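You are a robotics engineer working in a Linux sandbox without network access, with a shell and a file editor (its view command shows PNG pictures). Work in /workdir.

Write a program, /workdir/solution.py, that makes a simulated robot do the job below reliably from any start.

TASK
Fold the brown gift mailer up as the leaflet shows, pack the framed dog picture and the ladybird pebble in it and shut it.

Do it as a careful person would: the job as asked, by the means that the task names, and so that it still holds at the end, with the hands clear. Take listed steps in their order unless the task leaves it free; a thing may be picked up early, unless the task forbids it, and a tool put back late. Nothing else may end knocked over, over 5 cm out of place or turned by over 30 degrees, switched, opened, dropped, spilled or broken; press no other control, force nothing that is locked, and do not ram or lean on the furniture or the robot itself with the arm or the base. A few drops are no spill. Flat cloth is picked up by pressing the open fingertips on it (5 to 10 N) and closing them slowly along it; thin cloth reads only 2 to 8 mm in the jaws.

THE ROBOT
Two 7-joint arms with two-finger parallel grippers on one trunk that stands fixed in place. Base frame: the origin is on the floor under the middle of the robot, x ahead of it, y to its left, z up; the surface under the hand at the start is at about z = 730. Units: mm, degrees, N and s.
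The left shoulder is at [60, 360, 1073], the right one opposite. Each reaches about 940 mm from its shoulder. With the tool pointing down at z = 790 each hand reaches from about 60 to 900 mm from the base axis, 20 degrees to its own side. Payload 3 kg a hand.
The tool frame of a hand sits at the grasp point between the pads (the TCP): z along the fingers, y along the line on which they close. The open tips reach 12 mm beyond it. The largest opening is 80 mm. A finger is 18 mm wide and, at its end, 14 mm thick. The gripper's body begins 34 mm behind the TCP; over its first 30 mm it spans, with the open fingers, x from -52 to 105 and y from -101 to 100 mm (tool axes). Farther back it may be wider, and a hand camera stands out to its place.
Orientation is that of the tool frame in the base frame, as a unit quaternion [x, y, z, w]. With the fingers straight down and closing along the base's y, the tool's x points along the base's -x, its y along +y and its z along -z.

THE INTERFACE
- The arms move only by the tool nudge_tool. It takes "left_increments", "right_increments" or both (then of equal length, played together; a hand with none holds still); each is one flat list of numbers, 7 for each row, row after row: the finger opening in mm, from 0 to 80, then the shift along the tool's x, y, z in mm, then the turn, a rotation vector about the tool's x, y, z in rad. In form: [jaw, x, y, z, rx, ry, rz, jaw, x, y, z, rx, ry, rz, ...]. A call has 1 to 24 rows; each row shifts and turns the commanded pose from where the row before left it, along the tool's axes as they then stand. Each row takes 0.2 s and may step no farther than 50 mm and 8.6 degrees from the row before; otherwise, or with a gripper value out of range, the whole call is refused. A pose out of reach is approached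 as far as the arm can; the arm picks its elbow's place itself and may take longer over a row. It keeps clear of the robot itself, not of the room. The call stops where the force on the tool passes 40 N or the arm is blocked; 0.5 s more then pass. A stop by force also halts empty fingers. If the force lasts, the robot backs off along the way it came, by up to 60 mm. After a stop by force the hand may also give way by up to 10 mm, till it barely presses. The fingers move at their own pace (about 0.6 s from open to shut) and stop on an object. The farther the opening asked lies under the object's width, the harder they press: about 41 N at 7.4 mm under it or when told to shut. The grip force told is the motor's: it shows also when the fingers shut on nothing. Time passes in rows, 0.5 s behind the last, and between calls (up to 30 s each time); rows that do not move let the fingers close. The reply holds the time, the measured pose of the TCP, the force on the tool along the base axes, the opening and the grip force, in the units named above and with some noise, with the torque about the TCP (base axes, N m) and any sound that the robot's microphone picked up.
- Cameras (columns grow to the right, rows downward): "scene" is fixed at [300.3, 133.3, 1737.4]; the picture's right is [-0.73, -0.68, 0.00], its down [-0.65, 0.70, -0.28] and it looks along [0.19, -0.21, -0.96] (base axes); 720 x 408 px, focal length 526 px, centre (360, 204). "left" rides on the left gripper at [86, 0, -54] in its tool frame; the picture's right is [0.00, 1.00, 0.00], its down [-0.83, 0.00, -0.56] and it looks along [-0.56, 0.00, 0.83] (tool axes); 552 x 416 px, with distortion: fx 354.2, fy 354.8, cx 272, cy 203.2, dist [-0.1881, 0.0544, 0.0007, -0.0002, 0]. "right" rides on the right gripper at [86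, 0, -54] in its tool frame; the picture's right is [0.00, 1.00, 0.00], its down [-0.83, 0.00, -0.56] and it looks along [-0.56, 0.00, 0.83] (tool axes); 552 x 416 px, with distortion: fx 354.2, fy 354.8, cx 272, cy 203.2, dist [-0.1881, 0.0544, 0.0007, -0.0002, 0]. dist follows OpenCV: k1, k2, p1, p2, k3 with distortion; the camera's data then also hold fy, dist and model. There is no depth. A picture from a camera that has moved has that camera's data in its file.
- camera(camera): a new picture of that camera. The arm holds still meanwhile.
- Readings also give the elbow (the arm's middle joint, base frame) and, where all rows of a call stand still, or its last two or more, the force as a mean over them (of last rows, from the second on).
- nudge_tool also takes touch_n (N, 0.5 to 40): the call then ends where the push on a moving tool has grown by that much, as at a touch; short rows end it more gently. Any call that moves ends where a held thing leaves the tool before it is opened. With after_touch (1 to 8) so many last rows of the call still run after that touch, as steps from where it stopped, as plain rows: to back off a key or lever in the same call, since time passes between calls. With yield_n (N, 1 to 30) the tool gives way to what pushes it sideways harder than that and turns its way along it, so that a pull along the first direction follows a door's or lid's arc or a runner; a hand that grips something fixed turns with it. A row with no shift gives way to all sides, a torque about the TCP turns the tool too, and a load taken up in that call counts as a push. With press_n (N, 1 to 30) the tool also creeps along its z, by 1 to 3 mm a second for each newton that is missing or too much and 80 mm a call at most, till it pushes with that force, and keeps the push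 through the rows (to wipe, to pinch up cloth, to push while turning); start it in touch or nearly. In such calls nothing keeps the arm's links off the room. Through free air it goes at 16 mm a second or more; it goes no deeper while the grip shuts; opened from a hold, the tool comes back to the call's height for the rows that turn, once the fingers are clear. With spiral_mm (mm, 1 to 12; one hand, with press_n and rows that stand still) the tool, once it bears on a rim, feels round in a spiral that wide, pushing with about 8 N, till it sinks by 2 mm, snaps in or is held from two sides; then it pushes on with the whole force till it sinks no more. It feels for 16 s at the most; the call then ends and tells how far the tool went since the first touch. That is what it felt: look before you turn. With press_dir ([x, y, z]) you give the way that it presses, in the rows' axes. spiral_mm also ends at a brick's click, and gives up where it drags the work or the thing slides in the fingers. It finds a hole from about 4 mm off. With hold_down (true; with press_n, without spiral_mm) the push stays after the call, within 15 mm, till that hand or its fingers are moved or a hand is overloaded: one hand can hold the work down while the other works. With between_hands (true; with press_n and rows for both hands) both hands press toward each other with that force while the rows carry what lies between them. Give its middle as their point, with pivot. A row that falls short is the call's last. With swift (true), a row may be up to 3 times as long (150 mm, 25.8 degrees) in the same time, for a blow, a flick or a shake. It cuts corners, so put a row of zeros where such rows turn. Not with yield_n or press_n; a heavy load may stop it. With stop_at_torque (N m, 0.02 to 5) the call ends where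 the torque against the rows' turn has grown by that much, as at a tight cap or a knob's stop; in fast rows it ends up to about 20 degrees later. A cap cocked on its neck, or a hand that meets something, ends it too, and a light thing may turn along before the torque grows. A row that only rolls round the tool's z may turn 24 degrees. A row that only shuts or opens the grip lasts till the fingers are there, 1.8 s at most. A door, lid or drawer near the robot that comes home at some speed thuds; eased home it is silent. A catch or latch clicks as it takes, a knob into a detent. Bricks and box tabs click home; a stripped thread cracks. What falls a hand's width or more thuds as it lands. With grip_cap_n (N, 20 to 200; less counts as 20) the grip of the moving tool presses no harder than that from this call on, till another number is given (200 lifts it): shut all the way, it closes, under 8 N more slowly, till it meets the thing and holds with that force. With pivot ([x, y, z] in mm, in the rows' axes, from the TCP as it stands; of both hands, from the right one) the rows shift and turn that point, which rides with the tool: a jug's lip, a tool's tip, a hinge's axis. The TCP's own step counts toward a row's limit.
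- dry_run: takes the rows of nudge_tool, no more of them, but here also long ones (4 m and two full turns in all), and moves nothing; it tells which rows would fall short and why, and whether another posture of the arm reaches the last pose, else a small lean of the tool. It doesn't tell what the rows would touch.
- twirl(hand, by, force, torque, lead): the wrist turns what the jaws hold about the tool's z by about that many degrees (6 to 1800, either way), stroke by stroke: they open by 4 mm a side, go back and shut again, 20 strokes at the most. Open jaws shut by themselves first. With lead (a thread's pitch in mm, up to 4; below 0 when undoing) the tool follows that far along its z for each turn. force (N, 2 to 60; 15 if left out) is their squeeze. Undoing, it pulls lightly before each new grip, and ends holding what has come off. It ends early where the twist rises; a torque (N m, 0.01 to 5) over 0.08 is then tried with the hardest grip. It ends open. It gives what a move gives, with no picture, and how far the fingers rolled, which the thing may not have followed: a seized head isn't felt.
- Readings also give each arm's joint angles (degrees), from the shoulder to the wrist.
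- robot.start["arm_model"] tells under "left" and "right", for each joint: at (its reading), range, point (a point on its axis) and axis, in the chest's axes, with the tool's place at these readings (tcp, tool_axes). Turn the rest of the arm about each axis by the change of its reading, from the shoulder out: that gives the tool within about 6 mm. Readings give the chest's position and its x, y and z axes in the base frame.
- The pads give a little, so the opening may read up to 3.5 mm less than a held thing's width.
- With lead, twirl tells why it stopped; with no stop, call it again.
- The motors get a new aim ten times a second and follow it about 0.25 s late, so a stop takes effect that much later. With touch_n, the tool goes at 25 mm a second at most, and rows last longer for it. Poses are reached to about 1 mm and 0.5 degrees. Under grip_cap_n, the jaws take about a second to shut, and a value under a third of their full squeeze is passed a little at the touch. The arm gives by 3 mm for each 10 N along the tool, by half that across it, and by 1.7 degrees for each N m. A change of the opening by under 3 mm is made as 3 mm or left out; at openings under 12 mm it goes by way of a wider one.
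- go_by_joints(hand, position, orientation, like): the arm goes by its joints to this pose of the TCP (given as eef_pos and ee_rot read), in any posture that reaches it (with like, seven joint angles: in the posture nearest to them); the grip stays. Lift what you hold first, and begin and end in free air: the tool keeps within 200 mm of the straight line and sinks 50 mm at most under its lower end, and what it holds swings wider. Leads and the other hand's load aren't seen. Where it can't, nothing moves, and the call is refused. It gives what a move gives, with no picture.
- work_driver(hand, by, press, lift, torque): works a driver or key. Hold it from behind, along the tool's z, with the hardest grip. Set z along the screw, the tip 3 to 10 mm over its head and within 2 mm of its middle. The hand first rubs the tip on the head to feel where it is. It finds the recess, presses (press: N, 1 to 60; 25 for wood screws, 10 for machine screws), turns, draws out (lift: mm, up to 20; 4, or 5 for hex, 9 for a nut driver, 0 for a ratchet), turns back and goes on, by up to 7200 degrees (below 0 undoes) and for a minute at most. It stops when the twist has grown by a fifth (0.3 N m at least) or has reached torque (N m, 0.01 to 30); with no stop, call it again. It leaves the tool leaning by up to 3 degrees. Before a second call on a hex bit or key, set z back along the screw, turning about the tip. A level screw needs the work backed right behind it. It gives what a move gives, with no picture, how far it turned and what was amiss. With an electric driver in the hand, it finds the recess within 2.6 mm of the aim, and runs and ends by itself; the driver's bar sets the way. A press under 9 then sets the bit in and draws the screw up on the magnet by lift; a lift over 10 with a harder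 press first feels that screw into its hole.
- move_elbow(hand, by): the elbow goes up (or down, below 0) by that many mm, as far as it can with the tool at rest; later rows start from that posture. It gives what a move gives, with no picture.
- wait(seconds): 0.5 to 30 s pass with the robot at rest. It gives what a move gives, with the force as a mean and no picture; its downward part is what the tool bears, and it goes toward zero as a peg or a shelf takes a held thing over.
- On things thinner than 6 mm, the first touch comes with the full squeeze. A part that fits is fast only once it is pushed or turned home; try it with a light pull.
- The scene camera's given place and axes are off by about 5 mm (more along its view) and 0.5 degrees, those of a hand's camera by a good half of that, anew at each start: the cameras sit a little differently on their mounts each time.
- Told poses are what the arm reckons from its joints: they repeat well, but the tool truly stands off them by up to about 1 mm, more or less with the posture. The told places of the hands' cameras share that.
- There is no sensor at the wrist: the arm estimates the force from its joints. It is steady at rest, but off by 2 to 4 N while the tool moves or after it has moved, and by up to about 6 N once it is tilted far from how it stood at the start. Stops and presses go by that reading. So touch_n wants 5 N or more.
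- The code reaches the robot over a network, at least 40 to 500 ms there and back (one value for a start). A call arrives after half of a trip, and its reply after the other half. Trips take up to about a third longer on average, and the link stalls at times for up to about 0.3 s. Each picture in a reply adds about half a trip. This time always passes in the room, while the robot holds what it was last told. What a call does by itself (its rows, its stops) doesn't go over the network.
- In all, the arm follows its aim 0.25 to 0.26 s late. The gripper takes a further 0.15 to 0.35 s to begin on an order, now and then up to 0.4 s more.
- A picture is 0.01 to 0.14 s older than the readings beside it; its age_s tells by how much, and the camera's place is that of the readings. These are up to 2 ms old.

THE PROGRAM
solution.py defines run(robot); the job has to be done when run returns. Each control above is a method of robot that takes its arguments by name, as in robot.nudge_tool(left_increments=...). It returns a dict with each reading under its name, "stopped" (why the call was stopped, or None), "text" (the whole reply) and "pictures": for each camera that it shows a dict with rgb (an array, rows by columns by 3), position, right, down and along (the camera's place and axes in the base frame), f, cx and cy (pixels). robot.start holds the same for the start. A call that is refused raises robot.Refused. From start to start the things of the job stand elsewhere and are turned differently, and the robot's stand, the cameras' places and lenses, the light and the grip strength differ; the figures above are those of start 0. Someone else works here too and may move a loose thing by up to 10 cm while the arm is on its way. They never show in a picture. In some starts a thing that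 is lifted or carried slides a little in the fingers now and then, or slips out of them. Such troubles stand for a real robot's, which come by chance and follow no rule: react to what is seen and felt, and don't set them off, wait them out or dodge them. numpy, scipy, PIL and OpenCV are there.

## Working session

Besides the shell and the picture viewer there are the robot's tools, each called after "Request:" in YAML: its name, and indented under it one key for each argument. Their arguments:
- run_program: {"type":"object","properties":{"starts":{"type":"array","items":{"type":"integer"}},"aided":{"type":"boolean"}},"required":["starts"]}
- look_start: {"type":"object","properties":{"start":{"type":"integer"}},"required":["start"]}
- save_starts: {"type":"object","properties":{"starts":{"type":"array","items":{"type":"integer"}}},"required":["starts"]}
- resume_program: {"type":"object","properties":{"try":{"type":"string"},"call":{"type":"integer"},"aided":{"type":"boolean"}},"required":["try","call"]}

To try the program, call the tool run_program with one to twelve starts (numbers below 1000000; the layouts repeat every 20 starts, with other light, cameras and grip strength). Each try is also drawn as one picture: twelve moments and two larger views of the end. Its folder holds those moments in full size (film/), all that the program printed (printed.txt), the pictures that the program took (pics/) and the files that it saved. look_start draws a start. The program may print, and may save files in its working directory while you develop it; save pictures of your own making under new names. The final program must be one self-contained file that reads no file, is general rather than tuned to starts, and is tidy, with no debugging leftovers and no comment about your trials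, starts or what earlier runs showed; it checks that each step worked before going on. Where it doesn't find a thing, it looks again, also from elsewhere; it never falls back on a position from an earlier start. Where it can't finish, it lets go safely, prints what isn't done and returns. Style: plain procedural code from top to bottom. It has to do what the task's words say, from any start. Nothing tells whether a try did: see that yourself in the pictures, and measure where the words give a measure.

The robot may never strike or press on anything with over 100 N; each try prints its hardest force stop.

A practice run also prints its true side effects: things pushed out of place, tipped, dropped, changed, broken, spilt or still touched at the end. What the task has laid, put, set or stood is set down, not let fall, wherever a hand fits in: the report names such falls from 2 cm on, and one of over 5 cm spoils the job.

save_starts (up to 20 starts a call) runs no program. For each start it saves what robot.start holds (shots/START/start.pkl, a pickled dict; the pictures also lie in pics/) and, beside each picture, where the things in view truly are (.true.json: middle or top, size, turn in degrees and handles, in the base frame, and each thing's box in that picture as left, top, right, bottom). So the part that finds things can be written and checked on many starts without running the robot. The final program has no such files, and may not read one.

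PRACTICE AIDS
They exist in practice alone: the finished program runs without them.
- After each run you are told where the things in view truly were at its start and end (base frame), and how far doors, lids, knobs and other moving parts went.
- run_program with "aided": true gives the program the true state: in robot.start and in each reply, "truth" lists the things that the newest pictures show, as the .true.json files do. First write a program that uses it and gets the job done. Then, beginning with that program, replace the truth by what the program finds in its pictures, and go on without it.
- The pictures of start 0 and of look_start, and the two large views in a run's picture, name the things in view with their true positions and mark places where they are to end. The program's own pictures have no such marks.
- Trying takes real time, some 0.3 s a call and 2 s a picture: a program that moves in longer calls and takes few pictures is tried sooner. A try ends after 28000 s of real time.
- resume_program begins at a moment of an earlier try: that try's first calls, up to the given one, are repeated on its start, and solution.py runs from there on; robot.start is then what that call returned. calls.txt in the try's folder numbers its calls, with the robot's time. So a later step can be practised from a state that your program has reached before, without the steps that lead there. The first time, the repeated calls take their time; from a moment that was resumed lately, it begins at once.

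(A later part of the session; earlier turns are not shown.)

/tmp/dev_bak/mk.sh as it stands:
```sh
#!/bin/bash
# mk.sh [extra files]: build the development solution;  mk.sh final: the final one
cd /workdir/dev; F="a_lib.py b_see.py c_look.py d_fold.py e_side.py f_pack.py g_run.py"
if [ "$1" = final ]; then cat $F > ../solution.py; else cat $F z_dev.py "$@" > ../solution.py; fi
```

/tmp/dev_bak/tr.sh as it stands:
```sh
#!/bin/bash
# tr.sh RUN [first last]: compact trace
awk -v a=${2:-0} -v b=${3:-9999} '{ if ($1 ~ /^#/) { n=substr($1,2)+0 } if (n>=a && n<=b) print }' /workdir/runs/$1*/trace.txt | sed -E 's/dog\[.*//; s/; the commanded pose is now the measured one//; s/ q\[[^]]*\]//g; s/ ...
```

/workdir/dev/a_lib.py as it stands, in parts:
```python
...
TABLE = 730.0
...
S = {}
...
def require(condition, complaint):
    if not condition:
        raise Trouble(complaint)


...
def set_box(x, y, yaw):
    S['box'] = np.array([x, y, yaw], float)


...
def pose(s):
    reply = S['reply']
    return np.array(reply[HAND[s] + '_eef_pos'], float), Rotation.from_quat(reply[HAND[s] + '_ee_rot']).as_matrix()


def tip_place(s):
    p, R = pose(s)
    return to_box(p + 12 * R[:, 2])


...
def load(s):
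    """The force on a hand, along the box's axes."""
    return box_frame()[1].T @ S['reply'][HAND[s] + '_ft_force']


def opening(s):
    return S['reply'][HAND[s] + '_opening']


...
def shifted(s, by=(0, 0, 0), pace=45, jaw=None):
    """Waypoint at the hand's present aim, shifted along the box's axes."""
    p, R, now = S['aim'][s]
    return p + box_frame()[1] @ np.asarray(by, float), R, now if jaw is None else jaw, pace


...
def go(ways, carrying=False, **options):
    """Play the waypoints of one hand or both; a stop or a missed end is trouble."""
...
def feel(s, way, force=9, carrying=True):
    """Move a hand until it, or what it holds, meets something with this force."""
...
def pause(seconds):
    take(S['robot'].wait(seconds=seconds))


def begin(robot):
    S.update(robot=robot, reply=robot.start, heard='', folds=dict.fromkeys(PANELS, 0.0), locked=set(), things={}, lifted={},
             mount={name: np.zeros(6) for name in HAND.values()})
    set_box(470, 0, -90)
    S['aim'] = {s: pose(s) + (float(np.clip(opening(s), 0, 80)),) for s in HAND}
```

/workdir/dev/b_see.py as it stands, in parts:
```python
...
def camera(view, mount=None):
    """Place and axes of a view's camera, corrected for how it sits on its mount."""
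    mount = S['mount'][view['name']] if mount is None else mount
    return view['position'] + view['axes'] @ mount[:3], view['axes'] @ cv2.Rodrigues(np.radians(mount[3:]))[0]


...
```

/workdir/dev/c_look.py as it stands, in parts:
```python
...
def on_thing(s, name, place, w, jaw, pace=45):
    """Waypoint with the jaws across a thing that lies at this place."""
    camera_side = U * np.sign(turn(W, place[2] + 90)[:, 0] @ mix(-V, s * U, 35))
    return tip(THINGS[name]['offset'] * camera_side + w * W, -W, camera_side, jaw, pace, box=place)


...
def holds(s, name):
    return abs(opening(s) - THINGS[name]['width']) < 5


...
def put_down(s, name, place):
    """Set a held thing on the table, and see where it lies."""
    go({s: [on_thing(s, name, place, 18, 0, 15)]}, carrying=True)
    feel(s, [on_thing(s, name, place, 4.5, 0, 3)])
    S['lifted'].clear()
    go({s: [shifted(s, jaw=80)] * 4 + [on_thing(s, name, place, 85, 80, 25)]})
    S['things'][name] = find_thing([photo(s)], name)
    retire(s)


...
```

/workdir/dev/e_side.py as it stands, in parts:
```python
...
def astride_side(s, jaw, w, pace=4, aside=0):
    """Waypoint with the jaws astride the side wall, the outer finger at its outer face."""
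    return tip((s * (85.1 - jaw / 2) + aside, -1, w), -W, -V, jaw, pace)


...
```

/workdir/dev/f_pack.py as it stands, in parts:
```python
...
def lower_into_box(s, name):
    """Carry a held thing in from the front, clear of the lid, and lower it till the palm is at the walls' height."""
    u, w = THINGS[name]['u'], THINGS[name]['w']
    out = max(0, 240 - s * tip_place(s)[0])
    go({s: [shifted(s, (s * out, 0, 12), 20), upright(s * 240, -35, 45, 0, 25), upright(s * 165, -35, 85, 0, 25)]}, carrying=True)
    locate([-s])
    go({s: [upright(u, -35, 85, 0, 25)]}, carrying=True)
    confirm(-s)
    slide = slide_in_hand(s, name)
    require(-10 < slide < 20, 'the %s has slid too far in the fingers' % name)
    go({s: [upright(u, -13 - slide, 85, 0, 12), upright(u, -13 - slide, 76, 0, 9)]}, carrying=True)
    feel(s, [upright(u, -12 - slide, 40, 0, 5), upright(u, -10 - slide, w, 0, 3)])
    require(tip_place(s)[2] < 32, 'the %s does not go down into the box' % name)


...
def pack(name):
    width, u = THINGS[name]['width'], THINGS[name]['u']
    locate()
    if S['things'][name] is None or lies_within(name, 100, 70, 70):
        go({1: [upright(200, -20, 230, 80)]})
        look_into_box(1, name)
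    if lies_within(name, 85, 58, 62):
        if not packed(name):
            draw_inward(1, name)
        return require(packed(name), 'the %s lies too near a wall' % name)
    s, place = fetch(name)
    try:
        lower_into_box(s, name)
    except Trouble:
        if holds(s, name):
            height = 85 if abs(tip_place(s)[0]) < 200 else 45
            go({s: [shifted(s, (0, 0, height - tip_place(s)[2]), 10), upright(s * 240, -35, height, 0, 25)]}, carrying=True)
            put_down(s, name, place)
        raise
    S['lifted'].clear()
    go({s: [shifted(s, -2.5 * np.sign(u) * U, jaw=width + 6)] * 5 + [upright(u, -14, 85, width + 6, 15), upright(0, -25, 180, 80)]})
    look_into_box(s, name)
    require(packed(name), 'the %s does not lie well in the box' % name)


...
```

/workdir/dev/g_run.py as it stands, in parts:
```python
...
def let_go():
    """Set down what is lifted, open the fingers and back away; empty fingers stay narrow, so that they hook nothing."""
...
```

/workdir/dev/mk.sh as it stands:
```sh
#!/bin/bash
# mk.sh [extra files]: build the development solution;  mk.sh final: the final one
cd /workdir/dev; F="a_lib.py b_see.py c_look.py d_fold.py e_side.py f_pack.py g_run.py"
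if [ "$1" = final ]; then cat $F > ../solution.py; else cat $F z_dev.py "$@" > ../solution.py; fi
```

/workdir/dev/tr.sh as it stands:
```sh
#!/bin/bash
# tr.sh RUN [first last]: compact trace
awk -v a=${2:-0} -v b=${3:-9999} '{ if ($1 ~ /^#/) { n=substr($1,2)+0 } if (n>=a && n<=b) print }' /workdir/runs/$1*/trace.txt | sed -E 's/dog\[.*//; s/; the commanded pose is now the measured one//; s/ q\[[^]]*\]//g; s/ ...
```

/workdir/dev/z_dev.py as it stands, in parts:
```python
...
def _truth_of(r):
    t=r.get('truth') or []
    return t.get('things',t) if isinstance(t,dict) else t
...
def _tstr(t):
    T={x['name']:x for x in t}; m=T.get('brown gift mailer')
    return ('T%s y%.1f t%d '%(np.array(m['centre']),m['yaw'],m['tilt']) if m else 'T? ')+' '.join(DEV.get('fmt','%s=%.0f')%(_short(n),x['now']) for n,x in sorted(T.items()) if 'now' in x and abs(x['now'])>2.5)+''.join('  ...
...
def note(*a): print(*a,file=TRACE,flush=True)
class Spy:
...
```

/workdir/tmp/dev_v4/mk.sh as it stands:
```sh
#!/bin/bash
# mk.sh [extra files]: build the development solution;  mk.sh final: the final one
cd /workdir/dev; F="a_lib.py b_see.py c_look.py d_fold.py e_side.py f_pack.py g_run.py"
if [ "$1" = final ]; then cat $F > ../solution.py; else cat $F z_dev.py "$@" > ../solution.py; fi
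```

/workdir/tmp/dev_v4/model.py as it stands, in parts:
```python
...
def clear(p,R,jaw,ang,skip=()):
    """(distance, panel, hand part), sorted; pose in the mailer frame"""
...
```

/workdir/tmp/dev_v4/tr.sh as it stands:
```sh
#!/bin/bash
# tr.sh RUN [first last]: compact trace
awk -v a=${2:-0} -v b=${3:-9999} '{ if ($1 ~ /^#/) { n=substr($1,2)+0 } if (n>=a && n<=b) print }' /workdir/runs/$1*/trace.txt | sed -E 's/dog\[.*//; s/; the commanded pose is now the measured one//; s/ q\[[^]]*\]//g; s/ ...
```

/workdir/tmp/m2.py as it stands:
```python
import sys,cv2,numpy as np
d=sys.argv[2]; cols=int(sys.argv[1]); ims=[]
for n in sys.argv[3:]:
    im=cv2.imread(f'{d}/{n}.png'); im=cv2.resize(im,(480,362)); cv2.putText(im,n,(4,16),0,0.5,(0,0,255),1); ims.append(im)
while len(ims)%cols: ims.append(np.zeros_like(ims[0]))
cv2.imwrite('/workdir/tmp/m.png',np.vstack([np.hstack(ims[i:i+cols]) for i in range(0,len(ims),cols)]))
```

```bash
cd /workdir/dev; echo "DEV.update(last=2)" > ../tmp/e_last2.py; ./mk.sh ../tmp/e_last2.py; grep -n wait ../runs/081_start241/calls.txt | tr '\n' ';'; sed -n 190,250p ../runs/081_start241/calls.txt | awk '{printf "%s %s %s; ", $1,$2,substr($4,1,5)}'
```

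```text
45:45 90.7 s wait;76:76 146.2 s wait;89:89 186.0 s wait;120:120 247.8 s wait;144:144 288.2 s wait;148:148 302.8 s wait;152:152 315.9 s wait;175:175 358.2 s wait;179:179 371.3 s wait;183:183 384.4 s wait;210:210 431.6 s wait;249:249 520.3 s wait;329:329 673.8 s wait;349:349 716.3 s wait;369:369 757.3 s wait;390:390 801.5 s wait;190 397.7 camer; 191 400.4 nudge; 192 400.5 camer; 193 400.7 camer; 194 403.0 nudge; 195 404.4 go_by; 196 405.8 nudge; 197 406.6 nudge; 198 406.8 camer; 199 410.6 nudge; 200 412.9 nudge; 201 413.8 nudge; 202 413.9 camer; 203 416.4 go_by; 204 418.2 nudge; 205 419.8 nudge; 206 421.2 nudge; 207 423.5 nudge; 208 424.5 nudge; 209 427.9 nudge; 210 431.6 wait; 211 434.2 nudge; 212 435.4 nudge; 213 440.9 nudge; 214 442.7 nudge; 215 445.7 go_by; 216 446.5 nudge; 217 446.7 camer; 218 449.4 go_by; 219 450.8 nudge; 220 456.6 nudge; 221 462.1 nudge; 222 469.2 nudge; 223 471.2 nudge; 224 472.8 nudge; 225 477.1 nudge; 226 480.4 nudge; 227 484.6 nudge; 228 486.1 go_by; 229 489.3 go_by; 230 490.6 nudge; 231 490.8 camer; 232 491.0 camer; 233 493.2 nudge; 234 494.7 go_by; 235 496.7 nudge; 236 497.5 nudge; 237 497.6 camer; 238 500.9 nudge; 239 502.1 nudge; 240 503.0 nudge; 241 503.1 camer; 242 505.6 go_by; 243 507.1 nudge; 244 508.8 nudge; 245 509.8 nudge; 246 512.0 nudge; 247 513.2 nudge; 248 516.6 nudge; 249 520.3 wait; 250 522.9 nudge; 
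```

Request:
run_program:
  starts: [242]
  aided: true

```text
start 242: the program ran to its end; ended at 89 s after 45 calls; force stops 0; side effects: none; picture: runs/082_start242/film.png
truly, at the start (base frame, mm): brown gift mailer middle [400.0, 139.0, 731.0], turned -90.0 degrees; framed dog picture middle [509.0, -187.0, 738.0], turned 154.0 degrees; brown gift mailer inside top [404.0, 139.0, 733.0], turned -90.0 degrees; ladybird pebble middle [505.0, 360.0, 740.0], turned -99.0 degrees; teal painting smock middle [699.0, -267.0, 754.0], its own corners (two of the hem, then the upper outer ends) [[712.0, -171.0, 735.0], [787.0, -353.0, 733.0], [724.0, -310.0, 738.0], [644.0, -272.0, 733.0]], the middle of its top edge [765.0, -243.0, 731.0], 20% lying open; brown gift mailer right lid wing middle [560.0, 44.0, 731.0], turned to 0.0 degrees (shut 90.0, open 0.0); yellow painted t-shirt middle [696.0, 460.0, 762.0], its own corners (two of the hem, then the upper outer ends) [[617.0, 455.0, 731.0], [689.0, 464.0, 731.0], [745.0, 361.0, 731.0], [641.0, 536.0, 731.0]], the middle of its top edge [780.0, 437.0, 735.0], 20% lying open; mailer leaflet middle [786.0, 110.0, 863.0], turned -87.0 degrees; brown gift mailer right back ear middle [479.0, 36.0, 731.0], turned to 0.0 degrees (shut 90.0, open 0.0); brown gift mailer right inner wall middle [399.0, -39.0, 731.0], turned to -0.0 degrees (shut 90.0, open 0.0); brown gift mailer left inner wall middle [402.0, 316.0, 731.0], turned to -0.0 degrees (shut 90.0, open 0.0); brown gift mailer right wall top middle [399.0, -7.0, 731.0], turned to -0.0 degrees (shut 90.0, open 0.0); brown gift mailer tuck flap middle [636.0, 137.0, 731.0], turned to -0.0 degrees (shut 90.0, open 0.0); brown gift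 mailer left wall top middle [401.0, 284.0, 731.0], turned to -0.0 degrees (shut 90.0, open 0.0); brown gift mailer lid middle [561.0, 137.0, 731.0], turned to -0.0 degrees (shut 90.0, open 0.0); brown gift mailer left back ear middle [481.0, 240.0, 731.0], turned to 0.0 degrees (shut 90.0, open 0.0)
truly, at the end (base frame, mm): brown gift mailer middle [400.0, 139.0, 731.0], turned -90.0 degrees; brown gift mailer inside top [404.0, 139.0, 733.0], turned -90.0 degrees; ladybird pebble middle [477.0, 430.0, 740.0], turned -1.0 degrees; brown gift mailer left wall top middle [401.0, 284.0, 731.0], turned to -0.0 degrees (shut 90.0, open 0.0); brown gift mailer left outer wall middle [401.0, 252.0, 731.0], turned to -0.0 degrees (shut 90.0, open 0.0); brown gift mailer left back ear middle [481.0, 240.0, 731.0], turned to 0.0 degrees (shut 90.0, open 0.0); brown gift mailer left inner wall middle [402.0, 316.0, 731.0], turned to -0.0 degrees (shut 90.0, open 0.0); brown gift mailer left front ear middle [321.0, 242.0, 731.0], turned to -0.0 degrees (shut 90.0, open 0.0); brown gift mailer left lid wing middle [562.0, 231.0, 731.0], turned to 0.0 degrees (shut 90.0, open 0.0); brown gift mailer back wall middle [481.0, 138.0, 731.0], turned to -0.0 degrees (shut 90.0, open 0.0); brown gift mailer right inner wall middle [399.0, -39.0, 731.0], turned to -0.0 degrees (shut 90.0, open 0.0); brown gift mailer right wall top middle [399.0, -7.0, 731.0], turned to -0.0 degrees (shut 90.0, open 0.0); brown gift mailer front wall middle [320.0, 139.0, 731.0], turned to 0.0 degrees (shut 90.0, open 0.0); brown gift mailer lid middle [561.0, 137.0, 731.0], turned to -0.0 degrees (shut 90.0, open 0.0); brown gift mailer right outer wall middle [399.0, 26.0, 731.0], turned to -0.0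 degrees (shut 90.0, open 0.0); brown gift mailer right back ear middle [479.0, 36.0, 731.0], turned to 0.0 degrees (shut 90.0, open 0.0)
truly, parts that move: brown gift mailer right lid wing turns from 90 (shut) to 0 (open) degrees: 0 at the start, 0 to 0 on the way, 0 at the end; brown gift mailer right back ear turns from 90 (shut) to 0 (open) degrees: 0 at the start, 0 to 0 on the way, 0 at the end; brown gift mailer right inner wall turns from 90 (shut) to 0 (open) degrees: -0 at the start, -0 to -0 on the way, -0 at the end; brown gift mailer left inner wall turns from 90 (shut) to 0 (open) degrees: -0 at the start, -0 to -0 on the way, -0 at the end; brown gift mailer right wall top turns from 90 (shut) to 0 (open) degrees: -0 at the start, -0 to -0 on the way, -0 at the end; brown gift mailer tuck flap turns from 90 (shut) to 0 (open) degrees: -0 at the start, -0 to -0 on the way, -0 at the end; brown gift mailer left wall top turns from 90 (shut) to 0 (open) degrees: -0 at the start, -0 to -0 on the way, -0 at the end; brown gift mailer lid turns from 90 (shut) to 0 (open) degrees: -0 at the start, -0 to -0 on the way, -0 at the end
TROUBLE 1 move the picture aside call 10 stopped in row 8 (right hand): the force on the tool changed by as much as was asked; the commanded pose now lies on the row's lin ['set_aside:717', 'pick:669']
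END t 88.1
```

```bash
cd /workdir/dev; W=260 ./tr.sh 082_start242 5 30
```

```text
#5 cam right survey:620 T[400. 139. 731.] y-90.0 t0  
#6 cam left survey:620 T[400. 139. 731.] y-90.0 t0  
   fit 0.96 [400.8 139.4 -90.6]  {'right': array([ 3.5, -0.9, -1.9, -0.3, -0.2, -0.1]), 'left': array([ 2.7, -2.1, -1.8, -0. , -0.2,  0. ])}
   thing picture [ 508.6 -185.4  153.3]
   thing pebble [505.3 358.7 258.4]
== 1 move the picture aside from call 6
#7 t15 set_aside:717>pick:660  |r tip[318.5 100.9 85.6] F[ 0 -1 1] o80.0 g0  || T[400. 139. 731.] y-90.0 t0  
#8 cam right set_aside:717>pick:661 T[400. 139. 731.] y-90.0 t0  
   thing picture [ 510.3 -186.1  153.2]
#9 t17 set_aside:717>pick:667  |r tip[318.5 102.6 39.9] F[-1 0 0] o80.0 g0  || T[400. 139. 731.] y-90.0 t0  
#10 t20 set_aside:717>pick:669  |r tip[320.2 102.4 16.2] F[-1 1 0] o80.0 g0 STOP row 8 (right hand): the force on the tool changed by as much as was asked; the commanded pose now lies on the row's line, as far  || T[400. 139. 731.] y-90.0 t0  
TROUBLE 1 move the picture aside call 10 row 8 (right hand): the force on the tool changed by as much as was asked; the commanded pose now lies on the row's lin ['set_aside:717', 'pick:669']
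#11 cam scene  T[400. 139. 731.] y-90.0 t0  
#12 t22 wait let_go:1332>pause:225   || T[400. 139. 731.] y-90.0 t0  
#13 t25 let_go:1348  |r tip[319.6 101.7 76.3] F[0 0 0] o80.0 g0  || T[400. 139. 731.] y-90.0 t0  
#14 t27 let_go:1348  |r tip[319.7 102. 146. ] F[ 0 1 -2] o80.0 g0  || T[400. 139. 731.] y-90.0 t0  
#15 t30 set_aside:714>carrier:648>seek:631  |r tip[417.5 33.4 299.8] F[1 0 0] o80.0 g0 |l tip[-141.3 28.3 299.6] F[0 0 1] o80.0 g0  || T[400. 139. 731.] y-90.0 t0  
#16 cam right set_aside:714>carrier:648>seek:632 T[400. 139. 731.] y-90.0 t0  
#17 cam left set_aside:714>carrier:648>seek:632 T[400. 139. 731.] y-90.0 t0  
   thing picture [ 430.4 -220.1  150.6]
#18 t34 go_by set_aside:714>carrier:648>seek:634>retire:553>ready:216  |r tip[313.7 42.7 320.1] F[-1 0 -1] o80.0 g0  || T[400. 139. 731.] y-90.0 t0  
#19 t38 go_by set_aside:714>carrier:648>seek:634>retire:553>ready:216  |l tip[-135.4 37.8 320.4] F[-1 -1 1] o80.0 g0  || T[400. 139. 731.] y-90.0 t0  
#20 t39 set_aside:714>carrier:648>seek:634>retire:554  |r tip[313.8 42.7 320.2] F[1 0 0] o80.0 g0 |l tip[-136.3 38.1 319.1] F[-1 -1 1] o80.0 g0  || T[400. 139. 731.] y-90.0 t0  
#21 t43 set_aside:717>pick:660  |r tip[353.5 22.6 85. ] F[-1 0 -1] o80.0 g0  || T[400. 139. 731.] y-90.0 t0  
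#22 cam right set_aside:717>pick:661 T[400. 139. 731.] y-90.0 t0  
   thing picture [ 430.2 -220.9  151. ]
#23 t46 set_aside:717>pick:667  |r tip[354.7 22.3 39.5] F[ 1 0 -3] o80.0 g0  || T[400. 139. 731.] y-90.0 t0  
#24 t48 set_aside:717>pick:669  |r tip[353.8 23.3 4.9] F[ 0 0 -1] o80.0 g0  || T[400. 139. 731.] y-90.0 t0  
#25 t50 set_aside:717>pick:670  |r tip[353.9 23.4 5. ] F[ 0 1 -1] o55.0 g36  || T[400. 139. 731.] y-90.0 t0  
#26 t52 set_aside:717>pick:672  |r tip[354.1 23.1 18.3] F[1 0 0] o55.0 g36  || T[400. 139. 731.] y-90.0 t0  
#27 t55 set_aside:718>put_down:679  |r tip[534. 19.4 18. ] F[0 2 2] o55.0 g36  || T[400. 139. 731.] y-90.0 t0  
#28 t57 set_aside:718>put_down:680>feel:201  |r tip[533.8 18.9 5.1] F[0 1 1] o55.0 g36  || T[400. 139. 731.] y-90.0 t0  
#29 t60 set_aside:718>put_down:682  |r tip[534.1 18.9 85.2] F[1 0 0] o80.0 g0  || T[400. 139. 731.] y-90.0 t0  
#30 cam right set_aside:718>put_down:683 T[400. 139. 731.] y-90.0 t0  
   thing picture [ 426.  -393.3   -0.1]
```

```bash
cd /workdir; grep -E "^#([6-9]|1[0-6]) " runs/082_start242/trace.txt | sed -E 's/ q\[[^]]*\]//g; s/STOP.*\|\|/STOP/' | cut -c1-220; python3 tmp/m2.py 3 runs/082_start242/pics $(ls runs/082_start242/pics | grep png | sed 's/.png//' | sed -n '8,10p')
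```

```text
#6 cam left survey:620>photo:309 T[400. 139. 731.] y-90.0 t0  dog[509, -187, 738]/154/0 pebble[505, 360, 740]/-99/0
#7 t15 nudge set_aside:717>pick:660  |r tip[318.5 100.9 85.6] F[ 0 -1 1] o80.0 g0  || T[400. 139. 731.] y-90.0 t0  dog[509, -187, 738]/154/0 pebble[505, 360, 740]/-99/0
#8 cam right set_aside:717>pick:661>photo:309 T[400. 139. 731.] y-90.0 t0  dog[509, -187, 738]/154/0 pebble[505, 360, 740]/-99/0
#9 t17 nudge set_aside:717>pick:667  |r tip[318.5 102.6 39.9] F[-1 0 0] o80.0 g0  || T[400. 139. 731.] y-90.0 t0  dog[446, -214, 738]/151/0 pebble[505, 360, 740]/-99/0
#10 t20 nudge set_aside:717>pick:669  |r tip[320.2 102.4 16.2] F[-1 1 0] o80.0 g0 STOP T[400. 139. 731.] y-90.0 t0  dog[429, -221, 738]/151/0 pebble[505, 360, 740]/-99/0
#11 cam scene  T[400. 139. 731.] y-90.0 t0  dog[429, -221, 738]/151/0 pebble[505, 360, 740]/-99/0
#12 t22 wait let_go:1332>pause:225   || T[400. 139. 731.] y-90.0 t0  dog[429, -221, 738]/151/0 pebble[505, 360, 740]/-99/0
#13 t25 nudge let_go:1348  |r tip[319.6 101.7 76.3] F[0 0 0] o80.0 g0  || T[400. 139. 731.] y-90.0 t0  dog[429, -221, 738]/151/0 pebble[505, 360, 740]/-99/0
#14 t27 nudge let_go:1348  |r tip[319.7 102. 146. ] F[ 0 1 -2] o80.0 g0  || T[400. 139. 731.] y-90.0 t0  dog[429, -221, 738]/151/0 pebble[505, 360, 740]/-99/0
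#15 t30 nudge set_aside:714>carrier:648>seek:631  |r tip[417.5 33.4 299.8] F[1 0 0] o80.0 g0 |l tip[-141.3 28.3 299.6] F[0 0 1] o80.0 g0  || T[400. 139. 731.] y-90.0 t0  dog[429, -221, 738]/151/0 pebble[505, 360, 740]/-9
#16 cam right set_aside:714>carrier:648>seek:632>photo:309 T[400. 139. 731.] y-90.0 t0  dog[429, -221, 738]/151/0 pebble[505, 360, 740]/-99/0
```

View /workdir/tmp/m.png

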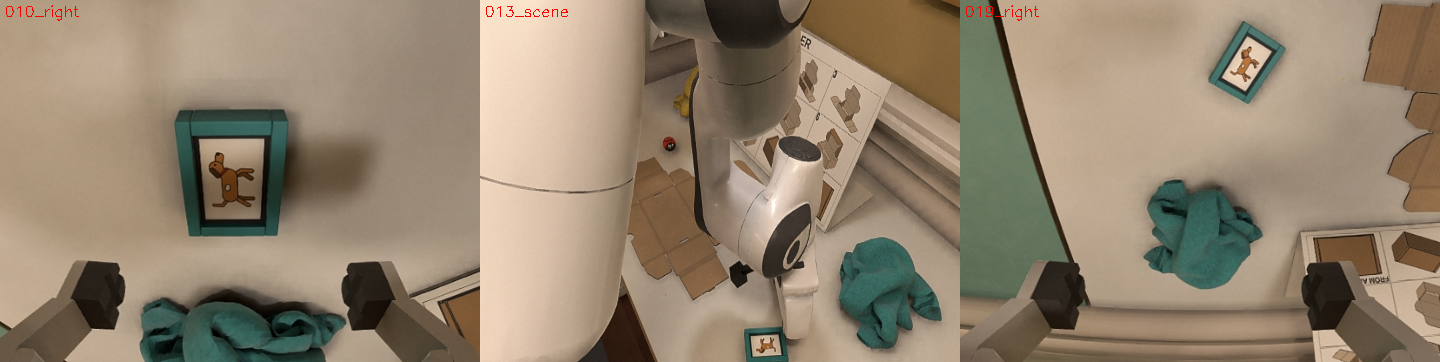

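```bash
cd /workdir/dev; cat > ../tmp/e_slip.py <<'E'

def _setup():
    set_box(400,139,-90); S['edge']=290; S['things']=dict(picture=None,pebble=np.array([505,360,-99.]))
    note('start', tip_place(1), opening(1), _tstr(_truth_of(S['reply'])), S['reply']['stopped'])
    S['lifted'][1]=TABLE+16.5
    let_go()
DEV.update(first=1,last=1,setup=_setup)
E
./mk.sh ../tmp/e_slip.py
```

```text
(no output)
```

Request:
resume_program:
  try: "081_start242"
  call: 12
  aided: true

```text
start 242: the program ran to its end; ended at 70 s after 22 calls; force stops 0; side effects: none; picture: runs/083_start242/film.png
truly, at the start (base frame, mm): brown gift mailer middle [400.0, 139.0, 731.0], turned -90.0 degrees; framed dog picture middle [509.0, -187.0, 738.0], turned 154.0 degrees; brown gift mailer inside top [404.0, 139.0, 733.0], turned -90.0 degrees; ladybird pebble middle [505.0, 360.0, 740.0], turned -99.0 degrees; teal painting smock middle [699.0, -267.0, 754.0], its own corners (two of the hem, then the upper outer ends) [[712.0, -171.0, 735.0], [787.0, -353.0, 733.0], [724.0, -310.0, 738.0], [644.0, -272.0, 733.0]], the middle of its top edge [765.0, -243.0, 731.0], 20% lying open; brown gift mailer right lid wing middle [560.0, 44.0, 731.0], turned to 0.0 degrees (shut 90.0, open 0.0); yellow painted t-shirt middle [696.0, 460.0, 762.0], its own corners (two of the hem, then the upper outer ends) [[617.0, 455.0, 731.0], [689.0, 464.0, 731.0], [745.0, 361.0, 731.0], [641.0, 536.0, 731.0]], the middle of its top edge [780.0, 437.0, 735.0], 20% lying open; mailer leaflet middle [786.0, 110.0, 863.0], turned -87.0 degrees; brown gift mailer right back ear middle [479.0, 36.0, 731.0], turned to 0.0 degrees (shut 90.0, open 0.0); brown gift mailer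 right inner wall middle [399.0, -39.0, 731.0], turned to -0.0 degrees (shut 90.0, open 0.0); brown gift mailer left inner wall middle [402.0, 316.0, 731.0], turned to -0.0 degrees (shut 90.0, open 0.0); brown gift mailer right wall top middle [399.0, -7.0, 731.0], turned to -0.0 degrees (shut 90.0, open 0.0); brown gift mailer tuck flap middle [636.0, 137.0, 731.0], turned to -0.0 degrees (shut 90.0, open 0.0); brown gift mailer left wall top middle [401.0, 284.0, 731.0], turned to -0.0 degrees (shut 90.0, open 0.0); brown gift mailer lid middle [561.0, 137.0, 731.0], turned to -0.0 degrees (shut 90.0, open 0.0); brown gift mailer left back ear middle [481.0, 240.0, 731.0], turned to 0.0 degrees (shut 90.0, open 0.0)
truly, at the end (base frame, mm): brown gift mailer middle [400.0, 139.0, 731.0], turned -90.0 degrees; brown gift mailer inside top [404.0, 139.0, 733.0], turned -90.0 degrees; ladybird pebble middle [505.0, 360.0, 740.0], turned -99.0 degrees; brown gift mailer left wall top middle [401.0, 284.0, 731.0], turned to -0.0 degrees (shut 90.0, open 0.0); brown gift mailer left outer wall middle [401.0, 252.0, 731.0], turned to -0.0 degrees (shut 90.0, open 0.0); brown gift mailer left back ear middle [481.0, 240.0, 731.0], turned to 0.0 degrees (shut 90.0, open 0.0); brown gift mailer left inner wall middle [402.0, 316.0, 731.0], turned to -0.0 degrees (shut 90.0, open 0.0); brown gift mailer left front ear middle [321.0, 242.0, 731.0], turned to -0.0 degrees (shut 90.0, open 0.0); brown gift mailer left lid wing middle [562.0, 231.0, 731.0], turned to 0.0 degrees (shut 90.0, open 0.0); brown gift mailer right inner wall middle [399.0, -39.0, 731.0], turned to -0.0 degrees (shut 90.0, open 0.0); brown gift mailer back wall middle [481.0, 138.0, 731.0], turned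 to -0.0 degrees (shut 90.0, open 0.0); brown gift mailer right wall top middle [399.0, -7.0, 731.0], turned to -0.0 degrees (shut 90.0, open 0.0); brown gift mailer front wall middle [320.0, 139.0, 731.0], turned to 0.0 degrees (shut 90.0, open 0.0); brown gift mailer lid middle [561.0, 137.0, 731.0], turned to -0.0 degrees (shut 90.0, open 0.0); brown gift mailer right outer wall middle [399.0, 26.0, 731.0], turned to -0.0 degrees (shut 90.0, open 0.0); brown gift mailer right back ear middle [479.0, 36.0, 731.0], turned to 0.0 degrees (shut 90.0, open 0.0)
truly, parts that move: brown gift mailer right lid wing turns from 90 (shut) to 0 (open) degrees: 0 at the start, 0 to 0 on the way, 0 at the end; brown gift mailer right back ear turns from 90 (shut) to 0 (open) degrees: 0 at the start, 0 to 0 on the way, 0 at the end; brown gift mailer right inner wall turns from 90 (shut) to 0 (open) degrees: -0 at the start, -0 to -0 on the way, -0 at the end; brown gift mailer left inner wall turns from 90 (shut) to 0 (open) degrees: -0 at the start, -0 to -0 on the way, -0 at the end; brown gift mailer right wall top turns from 90 (shut) to 0 (open) degrees: -0 at the start, -0 to -0 on the way, -0 at the end; brown gift mailer tuck flap turns from 90 (shut) to 0 (open) degrees: -0 at the start, -0 to -0 on the way, -0 at the end; brown gift mailer left wall top turns from 90 (shut) to 0 (open) degrees: -0 at the start, -0 to -0 on the way, -0 at the end; brown gift mailer lid turns from 90 (shut) to 0 (open) degrees: -0 at the start, -0 to -0 on the way, -0 at the end
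END t 69.0
```

```bash
cd /workdir; sed -E 's/ q\[[^]]*\]//g; s/STOP.*\|\|/STOP/; s/T\[400. 139. 731.\] y-90.0 t0//; s/pebble\[.*//' runs/083*/trace.txt | cut -c1-220
```

```text
start [320.2  99.8  17.7] 45.4   dog[507, -185, 738]/153/0 
#1 t26 wait _setup:1447>let_go:1332>pause:225   ||   dog[507, -185, 738]/153/0 
#2 t29 nudge _setup:1447>let_go:1348  |r tip[320.2 99.5 77.5] F[ 0 0 -1] o8.0 g0  ||   dog[507, -185, 738]/153/0 
#3 t30 nudge _setup:1447>let_go:1348  |r tip[319.6 100. 148.3] F[ 0 1 -1] o8.0 g0  ||   dog[507, -185, 738]/153/0 
== 1 move the picture aside from call 3
#4 t34 nudge set_aside:714>carrier:648>seek:631  |r tip[418.5 30.6 300.9] F[ 2 -1 -1] o80.0 g0 |l tip[-140.2 29.3 300.3] F[0 1 1] o80.0 g0  ||   dog[507, -185, 738]/153/0 
#5 cam right set_aside:714>carrier:648>seek:632>photo:309   dog[507, -185, 738]/153/0 
#6 cam left set_aside:714>carrier:648>seek:632>photo:309   dog[507, -185, 738]/153/0 
   thing picture [ 508.6 -186.5  153.2]
#7 t39 go_by set_aside:714>carrier:648>seek:634>retire:553>ready:216  |r tip[314.1 40. 319.9] F[ 1 -2 -1] o80.0 g0  ||   dog[507, -185, 738]/153/0 
#8 t42 go_by set_aside:714>carrier:648>seek:634>retire:553>ready:216  |l tip[-135.8 40.4 319.7] F[ 0 -1 1] o80.0 g0  ||   dog[507, -185, 738]/153/0 
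#9 t43 nudge set_aside:714>carrier:648>seek:634>retire:554  |r tip[314.1 40.1 319.7] F[-1 2 -2] o80.0 g0 |l tip[-136.1 40.2 319.8] F[ 0 -1 1] o80.0 g0  ||   dog[507, -185, 738]/153/0 
#10 t48 nudge set_aside:717>pick:660  |r tip[318.9 98.7 86.1] F[-1 0 -1] o80.0 g0  ||   dog[507, -185, 738]/153/0 
#11 cam right set_aside:717>pick:661>photo:309   dog[507, -185, 738]/153/0 
   thing picture [ 507.4 -187.   152.9]
#12 t50 nudge set_aside:717>pick:667  |r tip[319.1 97.9 40.3] F[-1 1 0] o80.0 g0  ||   dog[507, -185, 738]/153/0 
#13 t52 nudge set_aside:717>pick:669  |r tip[320.8 96.9 4.4] F[-1 -1 0] o80.0 g0  ||   dog[507, -185, 738]/153/0 
#14 t54 nudge set_aside:717>pick:670  |r tip[320.8 96.8 4.6] F[ 0 -1 1] o55.0 g36  ||   dog[506, -187, 738]/153/0 
#15 t56 nudge set_aside:717>pick:672  |r tip[320.4 96.5 18.3] F[-2 1 -2] o55.0 g36  ||   dog[506, -186, 751]/153/0 
#16 t60 nudge set_aside:718>put_down:679  |r tip[533.7 58.4 19.3] F[-2 0 -2] o55.0 g36  ||   dog[469, -395, 753]/-180/0 
#17 t62 nudge set_aside:718>put_down:680>feel:201  |r tip[534.5 58.3 5.4] F[ 0 0 -1] o55.0 g35  ||   dog[469, -395, 739]/-180/0 
#18 t64 nudge set_aside:718>put_down:682  |r tip[534.5 57.6 85.1] F[ 0 1 -2] o80.0 g0  ||   dog[469, -396, 738]/-180/0 
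#19 cam right set_aside:718>put_down:683>photo:309   dog[469, -396, 738]/-180/0 
   thing picture [ 469.6 -397.4    0.2]
#20 t68 go_by set_aside:718>put_down:684>retire:553>ready:216  |r tip[314.2 40.2 320. ] F[ 1 -2 -1] o80.0 g0  ||   dog[469, -396, 738]/-180/0 
#21 t69 nudge set_aside:718>put_down:684>retire:554  |r tip[314.4 40.2 319.8] F[ 1 -1 -2] o80.0 g0  ||   dog[469, -396, 738]/-180/0 
#22 cam scene    dog[469, -396, 738]/-180/0 
```

```bash
cd /workdir/dev; python3 - <<'E'
s=open('c_look.py').read()
a="""    feel(s, [on_thing(s, name, place, 4.5, 0, 3)])
    S['lifted'].clear()
"""
b="""    feel(s, [on_thing(s, name, place, 4.5, 0, 3)])
    require(holds(s, name), 'the %s has left the fingers' % name)
    S['lifted'].clear()
"""
assert a in s; open('c_look.py','w').write(s.replace(a,b))
s=open('f_pack.py').read()
a="""    require(tip_place(s)[2] < 32, 'the %s does not go down into the box' % name)
"""
b="""    require(holds(s, name) and tip_place(s)[2] < 32, 'the %s does not go down into the box with the fingers' % name)
"""
assert a in s; s=s.replace(a,b)
a="""    except Trouble:
        if holds(s, name):
"""
b="""    except Trouble:
        pause(1)
        if holds(s, name):
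"""
assert a in s; s=s.replace(a,b); open('f_pack.py','w').write(s)
E
cat > ../tmp/e_lock.py <<'E'

def run(robot):
    begin(robot); S['robot']=spy=Spy(robot); DEV['fmt']='%s=%.1f'
    T={x['name']:x for x in _truth_of(robot.start)}
    r=spy.camera(camera='scene'); r=spy.camera(camera='right')
    m=[x for x in spy.truth if x['name']=='brown gift mailer']
    if m: set_box(*m[0]['centre'][:2],m[0]['yaw'])
    note('start',tip_place(-1),opening(-1),load(-1),robot.start['text'][:600])
    s=-1; S['aim'][s]=pose(s)+(9.4,); S['aim'][1]=pose(1)+(0,)
    go({s:[shifted(s,4*W,3)]}); spy.camera(camera='right')
    go({s:[shifted(s,jaw=40)]*3}); spy.camera(camera='right')
    try: feel(s,[shifted(s,-9*W,1.5)],25,False)
    except Trouble as e: note(e)
    spy.camera(camera='right')
    go({s:[shifted(s,10*W,3)]}); spy.camera(camera='right')
E
./mk.sh ../tmp/e_lock.py
```

```text
(no output)
```

Request:
resume_program:
  try: "081_start241"
  call: 225
  aided: true

```text
start 241: the program ran to its end; ended at 484 s after 10 calls; force stops 0; side effects: gift box front is still touched; gift box lid is still touched; gift box left dust is still touched; picture: runs/084_start241/film.png
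truly, at the start (base frame, mm): brown gift mailer middle [444.0, 26.0, 731.0], turned -148.0 degrees; framed dog picture middle [576.0, -360.0, 738.0], turned 15.0 degrees; brown gift mailer inside top [446.0, 22.0, 733.0], turned -148.0 degrees; ladybird pebble middle [552.0, 291.0, 740.0], turned -72.0 degrees; brown gift mailer left inner wall middle [594.0, 121.0, 731.0], turned to -0.0 degrees (shut 90.0, open 0.0); yellow painted t-shirt middle [746.0, 360.0, 762.0], its own corners (two of the hem, then the upper outer ends) [[667.0, 355.0, 731.0], [739.0, 364.0, 731.0], [795.0, 261.0, 731.0], [691.0, 436.0, 731.0]], the middle of its top edge [830.0, 337.0, 735.0], 20% lying open; brown gift mailer left wall top middle [567.0, 104.0, 731.0], turned to -0.0 degrees (shut 90.0, open 0.0); brown gift mailer left outer wall middle [540.0, 86.0, 731.0], turned to -0.0 degrees (shut 90.0, open 0.0); brown gift mailer left front ear middle [488.0, 148.0, 731.0], turned to -0.0 degrees (shut 90.0, open 0.0); brown gift mailer tuck flap middle [570.0, -174.0, 731.0], turned to -0.0 degrees (shut 90.0, open 0.0); teal painting smock middle [749.0, -367.0, 754.0], its own corners (two of the hem, then the upper outer ends) [[762.0, -271.0, 735.0], [837.0, -453.0, 733.0], [774.0, -410.0, 738.0], [694.0, -372.0, 733.0]], the middle of its top edge [815.0, -343.0, 731.0], 20% lying open; mailer leaflet middle [810.0, -12.0, 863.0], turned -75.0 degrees; brown gift mailer left back ear middle [573.0, 13.0, 731.0], turned to 0.0 degrees (shut 90.0, open 0.0); brown gift mailer lid middle [530.0, -110.0, 731.0], turned to -0.0 degrees (shut 90.0, open 0.0); brown gift mailer right lid wing middle [451.0, -160.0, 731.0], turned to 0.0 degrees (shut 90.0, open 0.0); brown gift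 mailer left lid wing middle [609.0, -60.0, 731.0], turned to 0.0 degrees (shut 90.0, open 0.0)
truly, at the end (base frame, mm): brown gift mailer middle [443.0, -4.0, 732.0], turned -92.0 degrees; ladybird pebble middle [387.0, 396.0, 740.0], turned 0.0 degrees; brown gift mailer left inner wall middle [445.0, 73.0, 763.0], turned to 95.3 degrees (shut 90.0, open 0.0); brown gift mailer left outer wall middle [445.0, 80.0, 761.0], turned to 89.5 degrees (shut 90.0, open 0.0); brown gift mailer left wall top middle [445.0, 76.0, 791.0], turned to 83.9 degrees (shut 90.0, open 0.0); brown gift mailer left front ear middle [416.0, 77.0, 760.0], turned to 89.4 degrees (shut 90.0, open 0.0); brown gift mailer left back ear middle [475.0, 75.0, 760.0], turned to 89.4 degrees (shut 90.0, open 0.0); brown gift mailer right front ear middle [410.0, -81.0, 760.0], turned to 94.2 degrees (shut 90.0, open 0.0); brown gift mailer front wall middle [390.0, -2.0, 761.0], turned to 88.5 degrees (shut 90.0, open 0.0); brown gift mailer right back ear middle [470.0, -84.0, 760.0], turned to 90.6 degrees (shut 90.0, open 0.0); brown gift mailer right outer wall middle [439.0, -117.0, 732.0], turned to 0.9 degrees (shut 90.0, open 0.0); brown gift mailer left lid wing middle [497.0, 88.0, 841.0], turned to -0.0 degrees (shut 90.0, open 0.0); brown gift mailer back wall middle [495.0, -5.0, 761.0], turned to 88.2 degrees (shut 90.0, open 0.0); brown gift mailer lid middle [494.0, -5.0, 840.0], turned to 3.7 degrees (shut 90.0, open 0.0); brown gift mailer right lid wing middle [491.0, -99.0, 841.0], turned to -0.0 degrees (shut 90.0, open 0.0); brown gift mailer tuck flap middle [492.0, -5.0, 916.0], turned to 0.3 degrees (shut 90.0, open 0.0)
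truly, parts that move: brown gift mailer left inner wall turns from 90 (shut) to 0 (open) degrees: -0 at the start, -0 to 101.8 on the way, 95.3 at the end; brown gift mailer left wall top turns from 90 (shut) to 0 (open) degrees: -0 at the start, -0 to 98.6 on the way, 83.9 at the end; brown gift mailer left outer wall turns from 90 (shut) to 0 (open) degrees: -0 at the start, -0 to 90.3 on the way, 89.5 at the end; brown gift mailer left front ear turns from 90 (shut) to 0 (open) degrees: -0 at the start, -0 to 164.2 on the way, 89.4 at the end; brown gift mailer tuck flap turns from 90 (shut) to 0 (open) degrees: -0 at the start, -3.6 to 1 on the way, 0.3 at the end; brown gift mailer left back ear turns from 90 (shut) to 0 (open) degrees: 0 at the start, -18.5 to 160.8 on the way, 89.4 at the end; brown gift mailer lid turns from 90 (shut) to 0 (open) degrees: -0 at the start, -0 to 21.2 on the way, 3.7 at the end; brown gift mailer right lid wing turns from 90 (shut) to 0 (open) degrees: 0 at the start, 0 to 0.1 on the way, -0 at the end
```

```bash
cd /workdir; sed -E 's/ q\[[^]]*\]//g; s/dog\[.*//' runs/084*/trace.txt | cut -c1-420
```

```text
#1 cam scene  T[443.  -4. 732.] y-92.0 t0 back=88.1 front=88.5 Lbackear=89.5 Linner=96.9 Louter=89.8 Ltop=83.6 lid=3.7 
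#2 cam right  T[443.  -4. 732.] y-92.0 t0 back=88.1 front=88.5 Lbackear=89.5 Lfrontear=89.5 Linner=96.9 Louter=89.8 Ltop=83.6 lid=3.7 Rbackear=90.6 Rfrontear=94.2 pebble[387, 396, 740]/0/0
start [-80.1  -1.9  20. ] 9.0 [-0.1 -1.   0. ] time: 477.1
left_eef_pos: [443.8, 76.1, 762.0]
left_ee_rot: [0.015, 1.0, -0.001, 0.002]
left_ft_force: [-1.0, 0.1, 0.0]
left_moment: [0.07, -0.26, 0.28]
left_opening: 9.0
left_grasp_force: 38.0
left_joint angles: [35.0, 26.2, 1.1, 139.5, -2.2, 14.1, 36.4]
left_elbow: [234.0, 235.9, 1320.0]
right_eef_pos: [388.2, -59.1, 781.4]
right_ee_rot: [-0.685, 0.703, 0.124, 0.148]
right_ft_force: [-0.9, -0.4, 5.8]
right_moment: [0.07, 0.05, -0.09]
right_opening: 3.0
right_grasp_force: 20.9
right_joint angles: [-6.8, 31.8, 49.3, 150.1, 43.1, -9.9, -97.4]
right_elbow: [277.8, -323.3, 1312.8]
left joints all
#3 t479 nudge   |l tip[-80.9 -2. 22. ] F[ 0 1 -4] o9.2 g38  || T[443.  -3. 733.] y-92.0 t1 back=88.1 front=88.5 Lbackear=89.4 Lfrontear=89.4 Linner=97.0 Louter=89.6 Ltop=83.4 lid=3.7 Rbackear=90.6 Rfrontear=94.2 pebble[387, 396, 740]/0/0
#4 cam right  T[443.  -3. 733.] y-92.0 t1 back=88.1 front=88.5 Lbackear=89.4 Lfrontear=89.4 Linner=97.0 Louter=89.6 Ltop=83.4 lid=3.7 Rbackear=90.6 Rfrontear=94.2 pebble[387, 396, 740]/0/0
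#5 t480 nudge   |l tip[-80. -1.8 23.5] F[ 0 -1 -1] o40.2 g0  || T[443.  -4. 732.] y-92.0 t0 back=88.1 front=88.5 Lbackear=89.4 Lfrontear=89.4 Linner=96.2 Louter=89.5 Ltop=83.0 lid=3.9 Rbackear=90.6 Rfrontear=94.2 pebble[387, 396, 740]/0/0
#6 cam right  T[443.  -4. 732.] y-92.0 t0 back=88.1 front=88.5 Lbackear=89.4 Lfrontear=89.4 Linner=96.2 Louter=89.5 Ltop=83.0 lid=3.9 Rbackear=90.6 Rfrontear=94.2 pebble[387, 396, 740]/0/0
#7 t482 nudge feel:201  |l tip[-79.9 -1.6 16.3] F[ 0 -2 6] o40.2 g0  || T[443.  -4. 731.] y-92.0 t0 back=88.2 front=88.4 Lbackear=89.5 Lfrontear=89.5 Linner=95.3 Louter=89.7 Ltop=83.9 lid=3.8 Rbackear=90.6 Rfrontear=94.2 pebble[387, 396, 740]/0/0
#8 cam right  T[443.  -4. 732.] y-92.0 t0 back=88.2 front=88.4 Lbackear=89.5 Lfrontear=89.5 Linner=95.3 Louter=89.7 Ltop=83.9 lid=3.8 Rbackear=90.6 Rfrontear=94.2 pebble[387, 396, 740]/0/0
#9 t484 nudge   |l tip[-79.9 -2.1 24. ] F[ 2 -1 0] o40.2 g0  || T[443.  -4. 732.] y-92.0 t0 back=88.2 front=88.5 Lbackear=89.4 Lfrontear=89.4 Linner=95.3 Louter=89.5 Ltop=83.9 lid=3.7 Rbackear=90.6 Rfrontear=94.2 pebble[387, 396, 740]/0/0
#10 cam right  T[443.  -4. 732.] y-92.0 t0 back=88.2 front=88.5 Lbackear=89.4 Lfrontear=89.4 Linner=95.3 Louter=89.5 Ltop=83.9 lid=3.7 Rbackear=90.6 Rfrontear=94.2 pebble[387, 396, 740]/0/0
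```

```bash
cd /workdir/dev; cat > ../tmp/e_lock.py <<'E'

def run(robot):
    begin(robot); S['robot']=spy=Spy(robot); DEV['fmt']='%s=%.1f'
    r=spy.camera(camera='right')
    set_box(443,-4,-92)
    s=-1; S['aim'][s]=pose(s)+(9.0,); S['aim'][1]=pose(1)+(0,)
    for jaw in (13,9.7,9.4):
        feel(s, [astride_side(s, 13, 19.5, 2)] * 2 + [astride_side(s, jaw, 19.5, 4)] * 5 + [astride_side(s, jaw, 10, 1.5)] * 4, 25, carrying=False)
        go({s:[astride_side(s, 13, 19.5, 3)]*3})
E
./mk.sh ../tmp/e_lock.py; grep -h -E "lock_side|close_side" ../runs/077*/trace.txt | sed -E 's/ q\[[^]]*\]//g; s/dog\[.*//; s/STOP stopped in (row [0-9]+) \([a-z]+ hand\): (the [a-z]+ [a-z]+)[^|]*\|/STOP \1 \2 /; s/T\[[^t]*t[0-9]+//; s/ (back|front|[LR](back|front)ear|[LR]outer|lid|tuck|[LR]wing)=[-0-9]+//g; s/nudge fold_side:[0-9]+>//' | cut -c1-170 | head -70
```

```text
(no output)
```

Request:
resume_program:
  try: "081_start241"
  call: 225
  aided: true

```text
start 241: the program ran to its end; ended at 495 s after 7 calls; force stops 0; side effects: gift box front is still touched; gift box lid is still touched; gift box left dust is still touched; picture: runs/085_start241/film.png
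truly, at the start (base frame, mm): brown gift mailer middle [444.0, 26.0, 731.0], turned -148.0 degrees; framed dog picture middle [576.0, -360.0, 738.0], turned 15.0 degrees; brown gift mailer inside top [446.0, 22.0, 733.0], turned -148.0 degrees; ladybird pebble middle [552.0, 291.0, 740.0], turned -72.0 degrees; brown gift mailer left inner wall middle [594.0, 121.0, 731.0], turned to -0.0 degrees (shut 90.0, open 0.0); yellow painted t-shirt middle [746.0, 360.0, 762.0], its own corners (two of the hem, then the upper outer ends) [[667.0, 355.0, 731.0], [739.0, 364.0, 731.0], [795.0, 261.0, 731.0], [691.0, 436.0, 731.0]], the middle of its top edge [830.0, 337.0, 735.0], 20% lying open; brown gift mailer left wall top middle [567.0, 104.0, 731.0], turned to -0.0 degrees (shut 90.0, open 0.0); brown gift mailer left outer wall middle [540.0, 86.0, 731.0], turned to -0.0 degrees (shut 90.0, open 0.0); brown gift mailer left front ear middle [488.0, 148.0, 731.0], turned to -0.0 degrees (shut 90.0, open 0.0); brown gift mailer tuck flap middle [570.0, -174.0, 731.0], turned to -0.0 degrees (shut 90.0, open 0.0); teal painting smock middle [749.0, -367.0, 754.0], its own corners (two of the hem, then the upper outer ends) [[762.0, -271.0, 735.0], [837.0, -453.0, 733.0], [774.0, -410.0, 738.0], [694.0, -372.0, 733.0]], the middle of its top edge [815.0, -343.0, 731.0], 20% lying open; mailer leaflet middle [810.0, -12.0, 863.0], turned -75.0 degrees; brown gift mailer left back ear middle [573.0, 13.0, 731.0], turned to 0.0 degrees (shut 90.0, open 0.0); brown gift mailer lid middle [530.0, -110.0, 731.0], turned to -0.0 degrees (shut 90.0, open 0.0); brown gift mailer right lid wing middle [451.0, -160.0, 731.0], turned to 0.0 degrees (shut 90.0, open 0.0); brown gift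 mailer left lid wing middle [609.0, -60.0, 731.0], turned to 0.0 degrees (shut 90.0, open 0.0)
truly, at the end (base frame, mm): brown gift mailer middle [443.0, -4.0, 732.0], turned -92.0 degrees; ladybird pebble middle [387.0, 396.0, 740.0], turned 0.0 degrees; brown gift mailer left inner wall middle [446.0, 72.0, 762.0], turned to 87.4 degrees (shut 90.0, open 0.0); brown gift mailer left outer wall middle [446.0, 79.0, 761.0], turned to 89.5 degrees (shut 90.0, open 0.0); brown gift mailer left front ear middle [416.0, 77.0, 760.0], turned to 89.4 degrees (shut 90.0, open 0.0); brown gift mailer left wall top middle [446.0, 76.0, 790.0], turned to 91.9 degrees (shut 90.0, open 0.0); brown gift mailer left back ear middle [476.0, 75.0, 760.0], turned to 89.4 degrees (shut 90.0, open 0.0); brown gift mailer right front ear middle [411.0, -81.0, 760.0], turned to 94.2 degrees (shut 90.0, open 0.0); brown gift mailer front wall middle [391.0, -2.0, 761.0], turned to 88.4 degrees (shut 90.0, open 0.0); brown gift mailer right back ear middle [470.0, -85.0, 760.0], turned to 90.6 degrees (shut 90.0, open 0.0); brown gift mailer right outer wall middle [439.0, -117.0, 732.0], turned to 0.8 degrees (shut 90.0, open 0.0); brown gift mailer back wall middle [496.0, -6.0, 761.0], turned to 88.0 degrees (shut 90.0, open 0.0); brown gift mailer lid middle [496.0, -6.0, 840.0], turned to 3.2 degrees (shut 90.0, open 0.0); brown gift mailer right lid wing middle [492.0, -99.0, 841.0], turned to -0.0 degrees (shut 90.0, open 0.0); brown gift mailer tuck flap middle [494.0, -6.0, 916.0], turned to 0.3 degrees (shut 90.0, open 0.0); mailer leaflet middle [810.0, -12.0, 863.0], turned -75.0 degrees
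truly, parts that move: brown gift mailer left inner wall turns from 90 (shut) to 0 (open) degrees: -0 at the start, -0 to 96.9 on the way, 87.4 at the end; brown gift mailer left wall top turns from 90 (shut) to 0 (open) degrees: -0 at the start, -0 to 91.9 on the way, 91.9 at the end; brown gift mailer left outer wall turns from 90 (shut) to 0 (open) degrees: -0 at the start, -0 to 90.4 on the way, 89.5 at the end; brown gift mailer left front ear turns from 90 (shut) to 0 (open) degrees: -0 at the start, -0 to 90.1 on the way, 89.4 at the end; brown gift mailer tuck flap turns from 90 (shut) to 0 (open) degrees: -0 at the start, -0 to 0.3 on the way, 0.3 at the end; brown gift mailer left back ear turns from 90 (shut) to 0 (open) degrees: 0 at the start, 0 to 90.1 on the way, 89.4 at the end; brown gift mailer lid turns from 90 (shut) to 0 (open) degrees: -0 at the start, -0 to 3.7 on the way, 3.2 at the end; brown gift mailer right lid wing turns from 90 (shut) to 0 (open) degrees: 0 at the start, 0 to 0 on the way, -0 at the end
```

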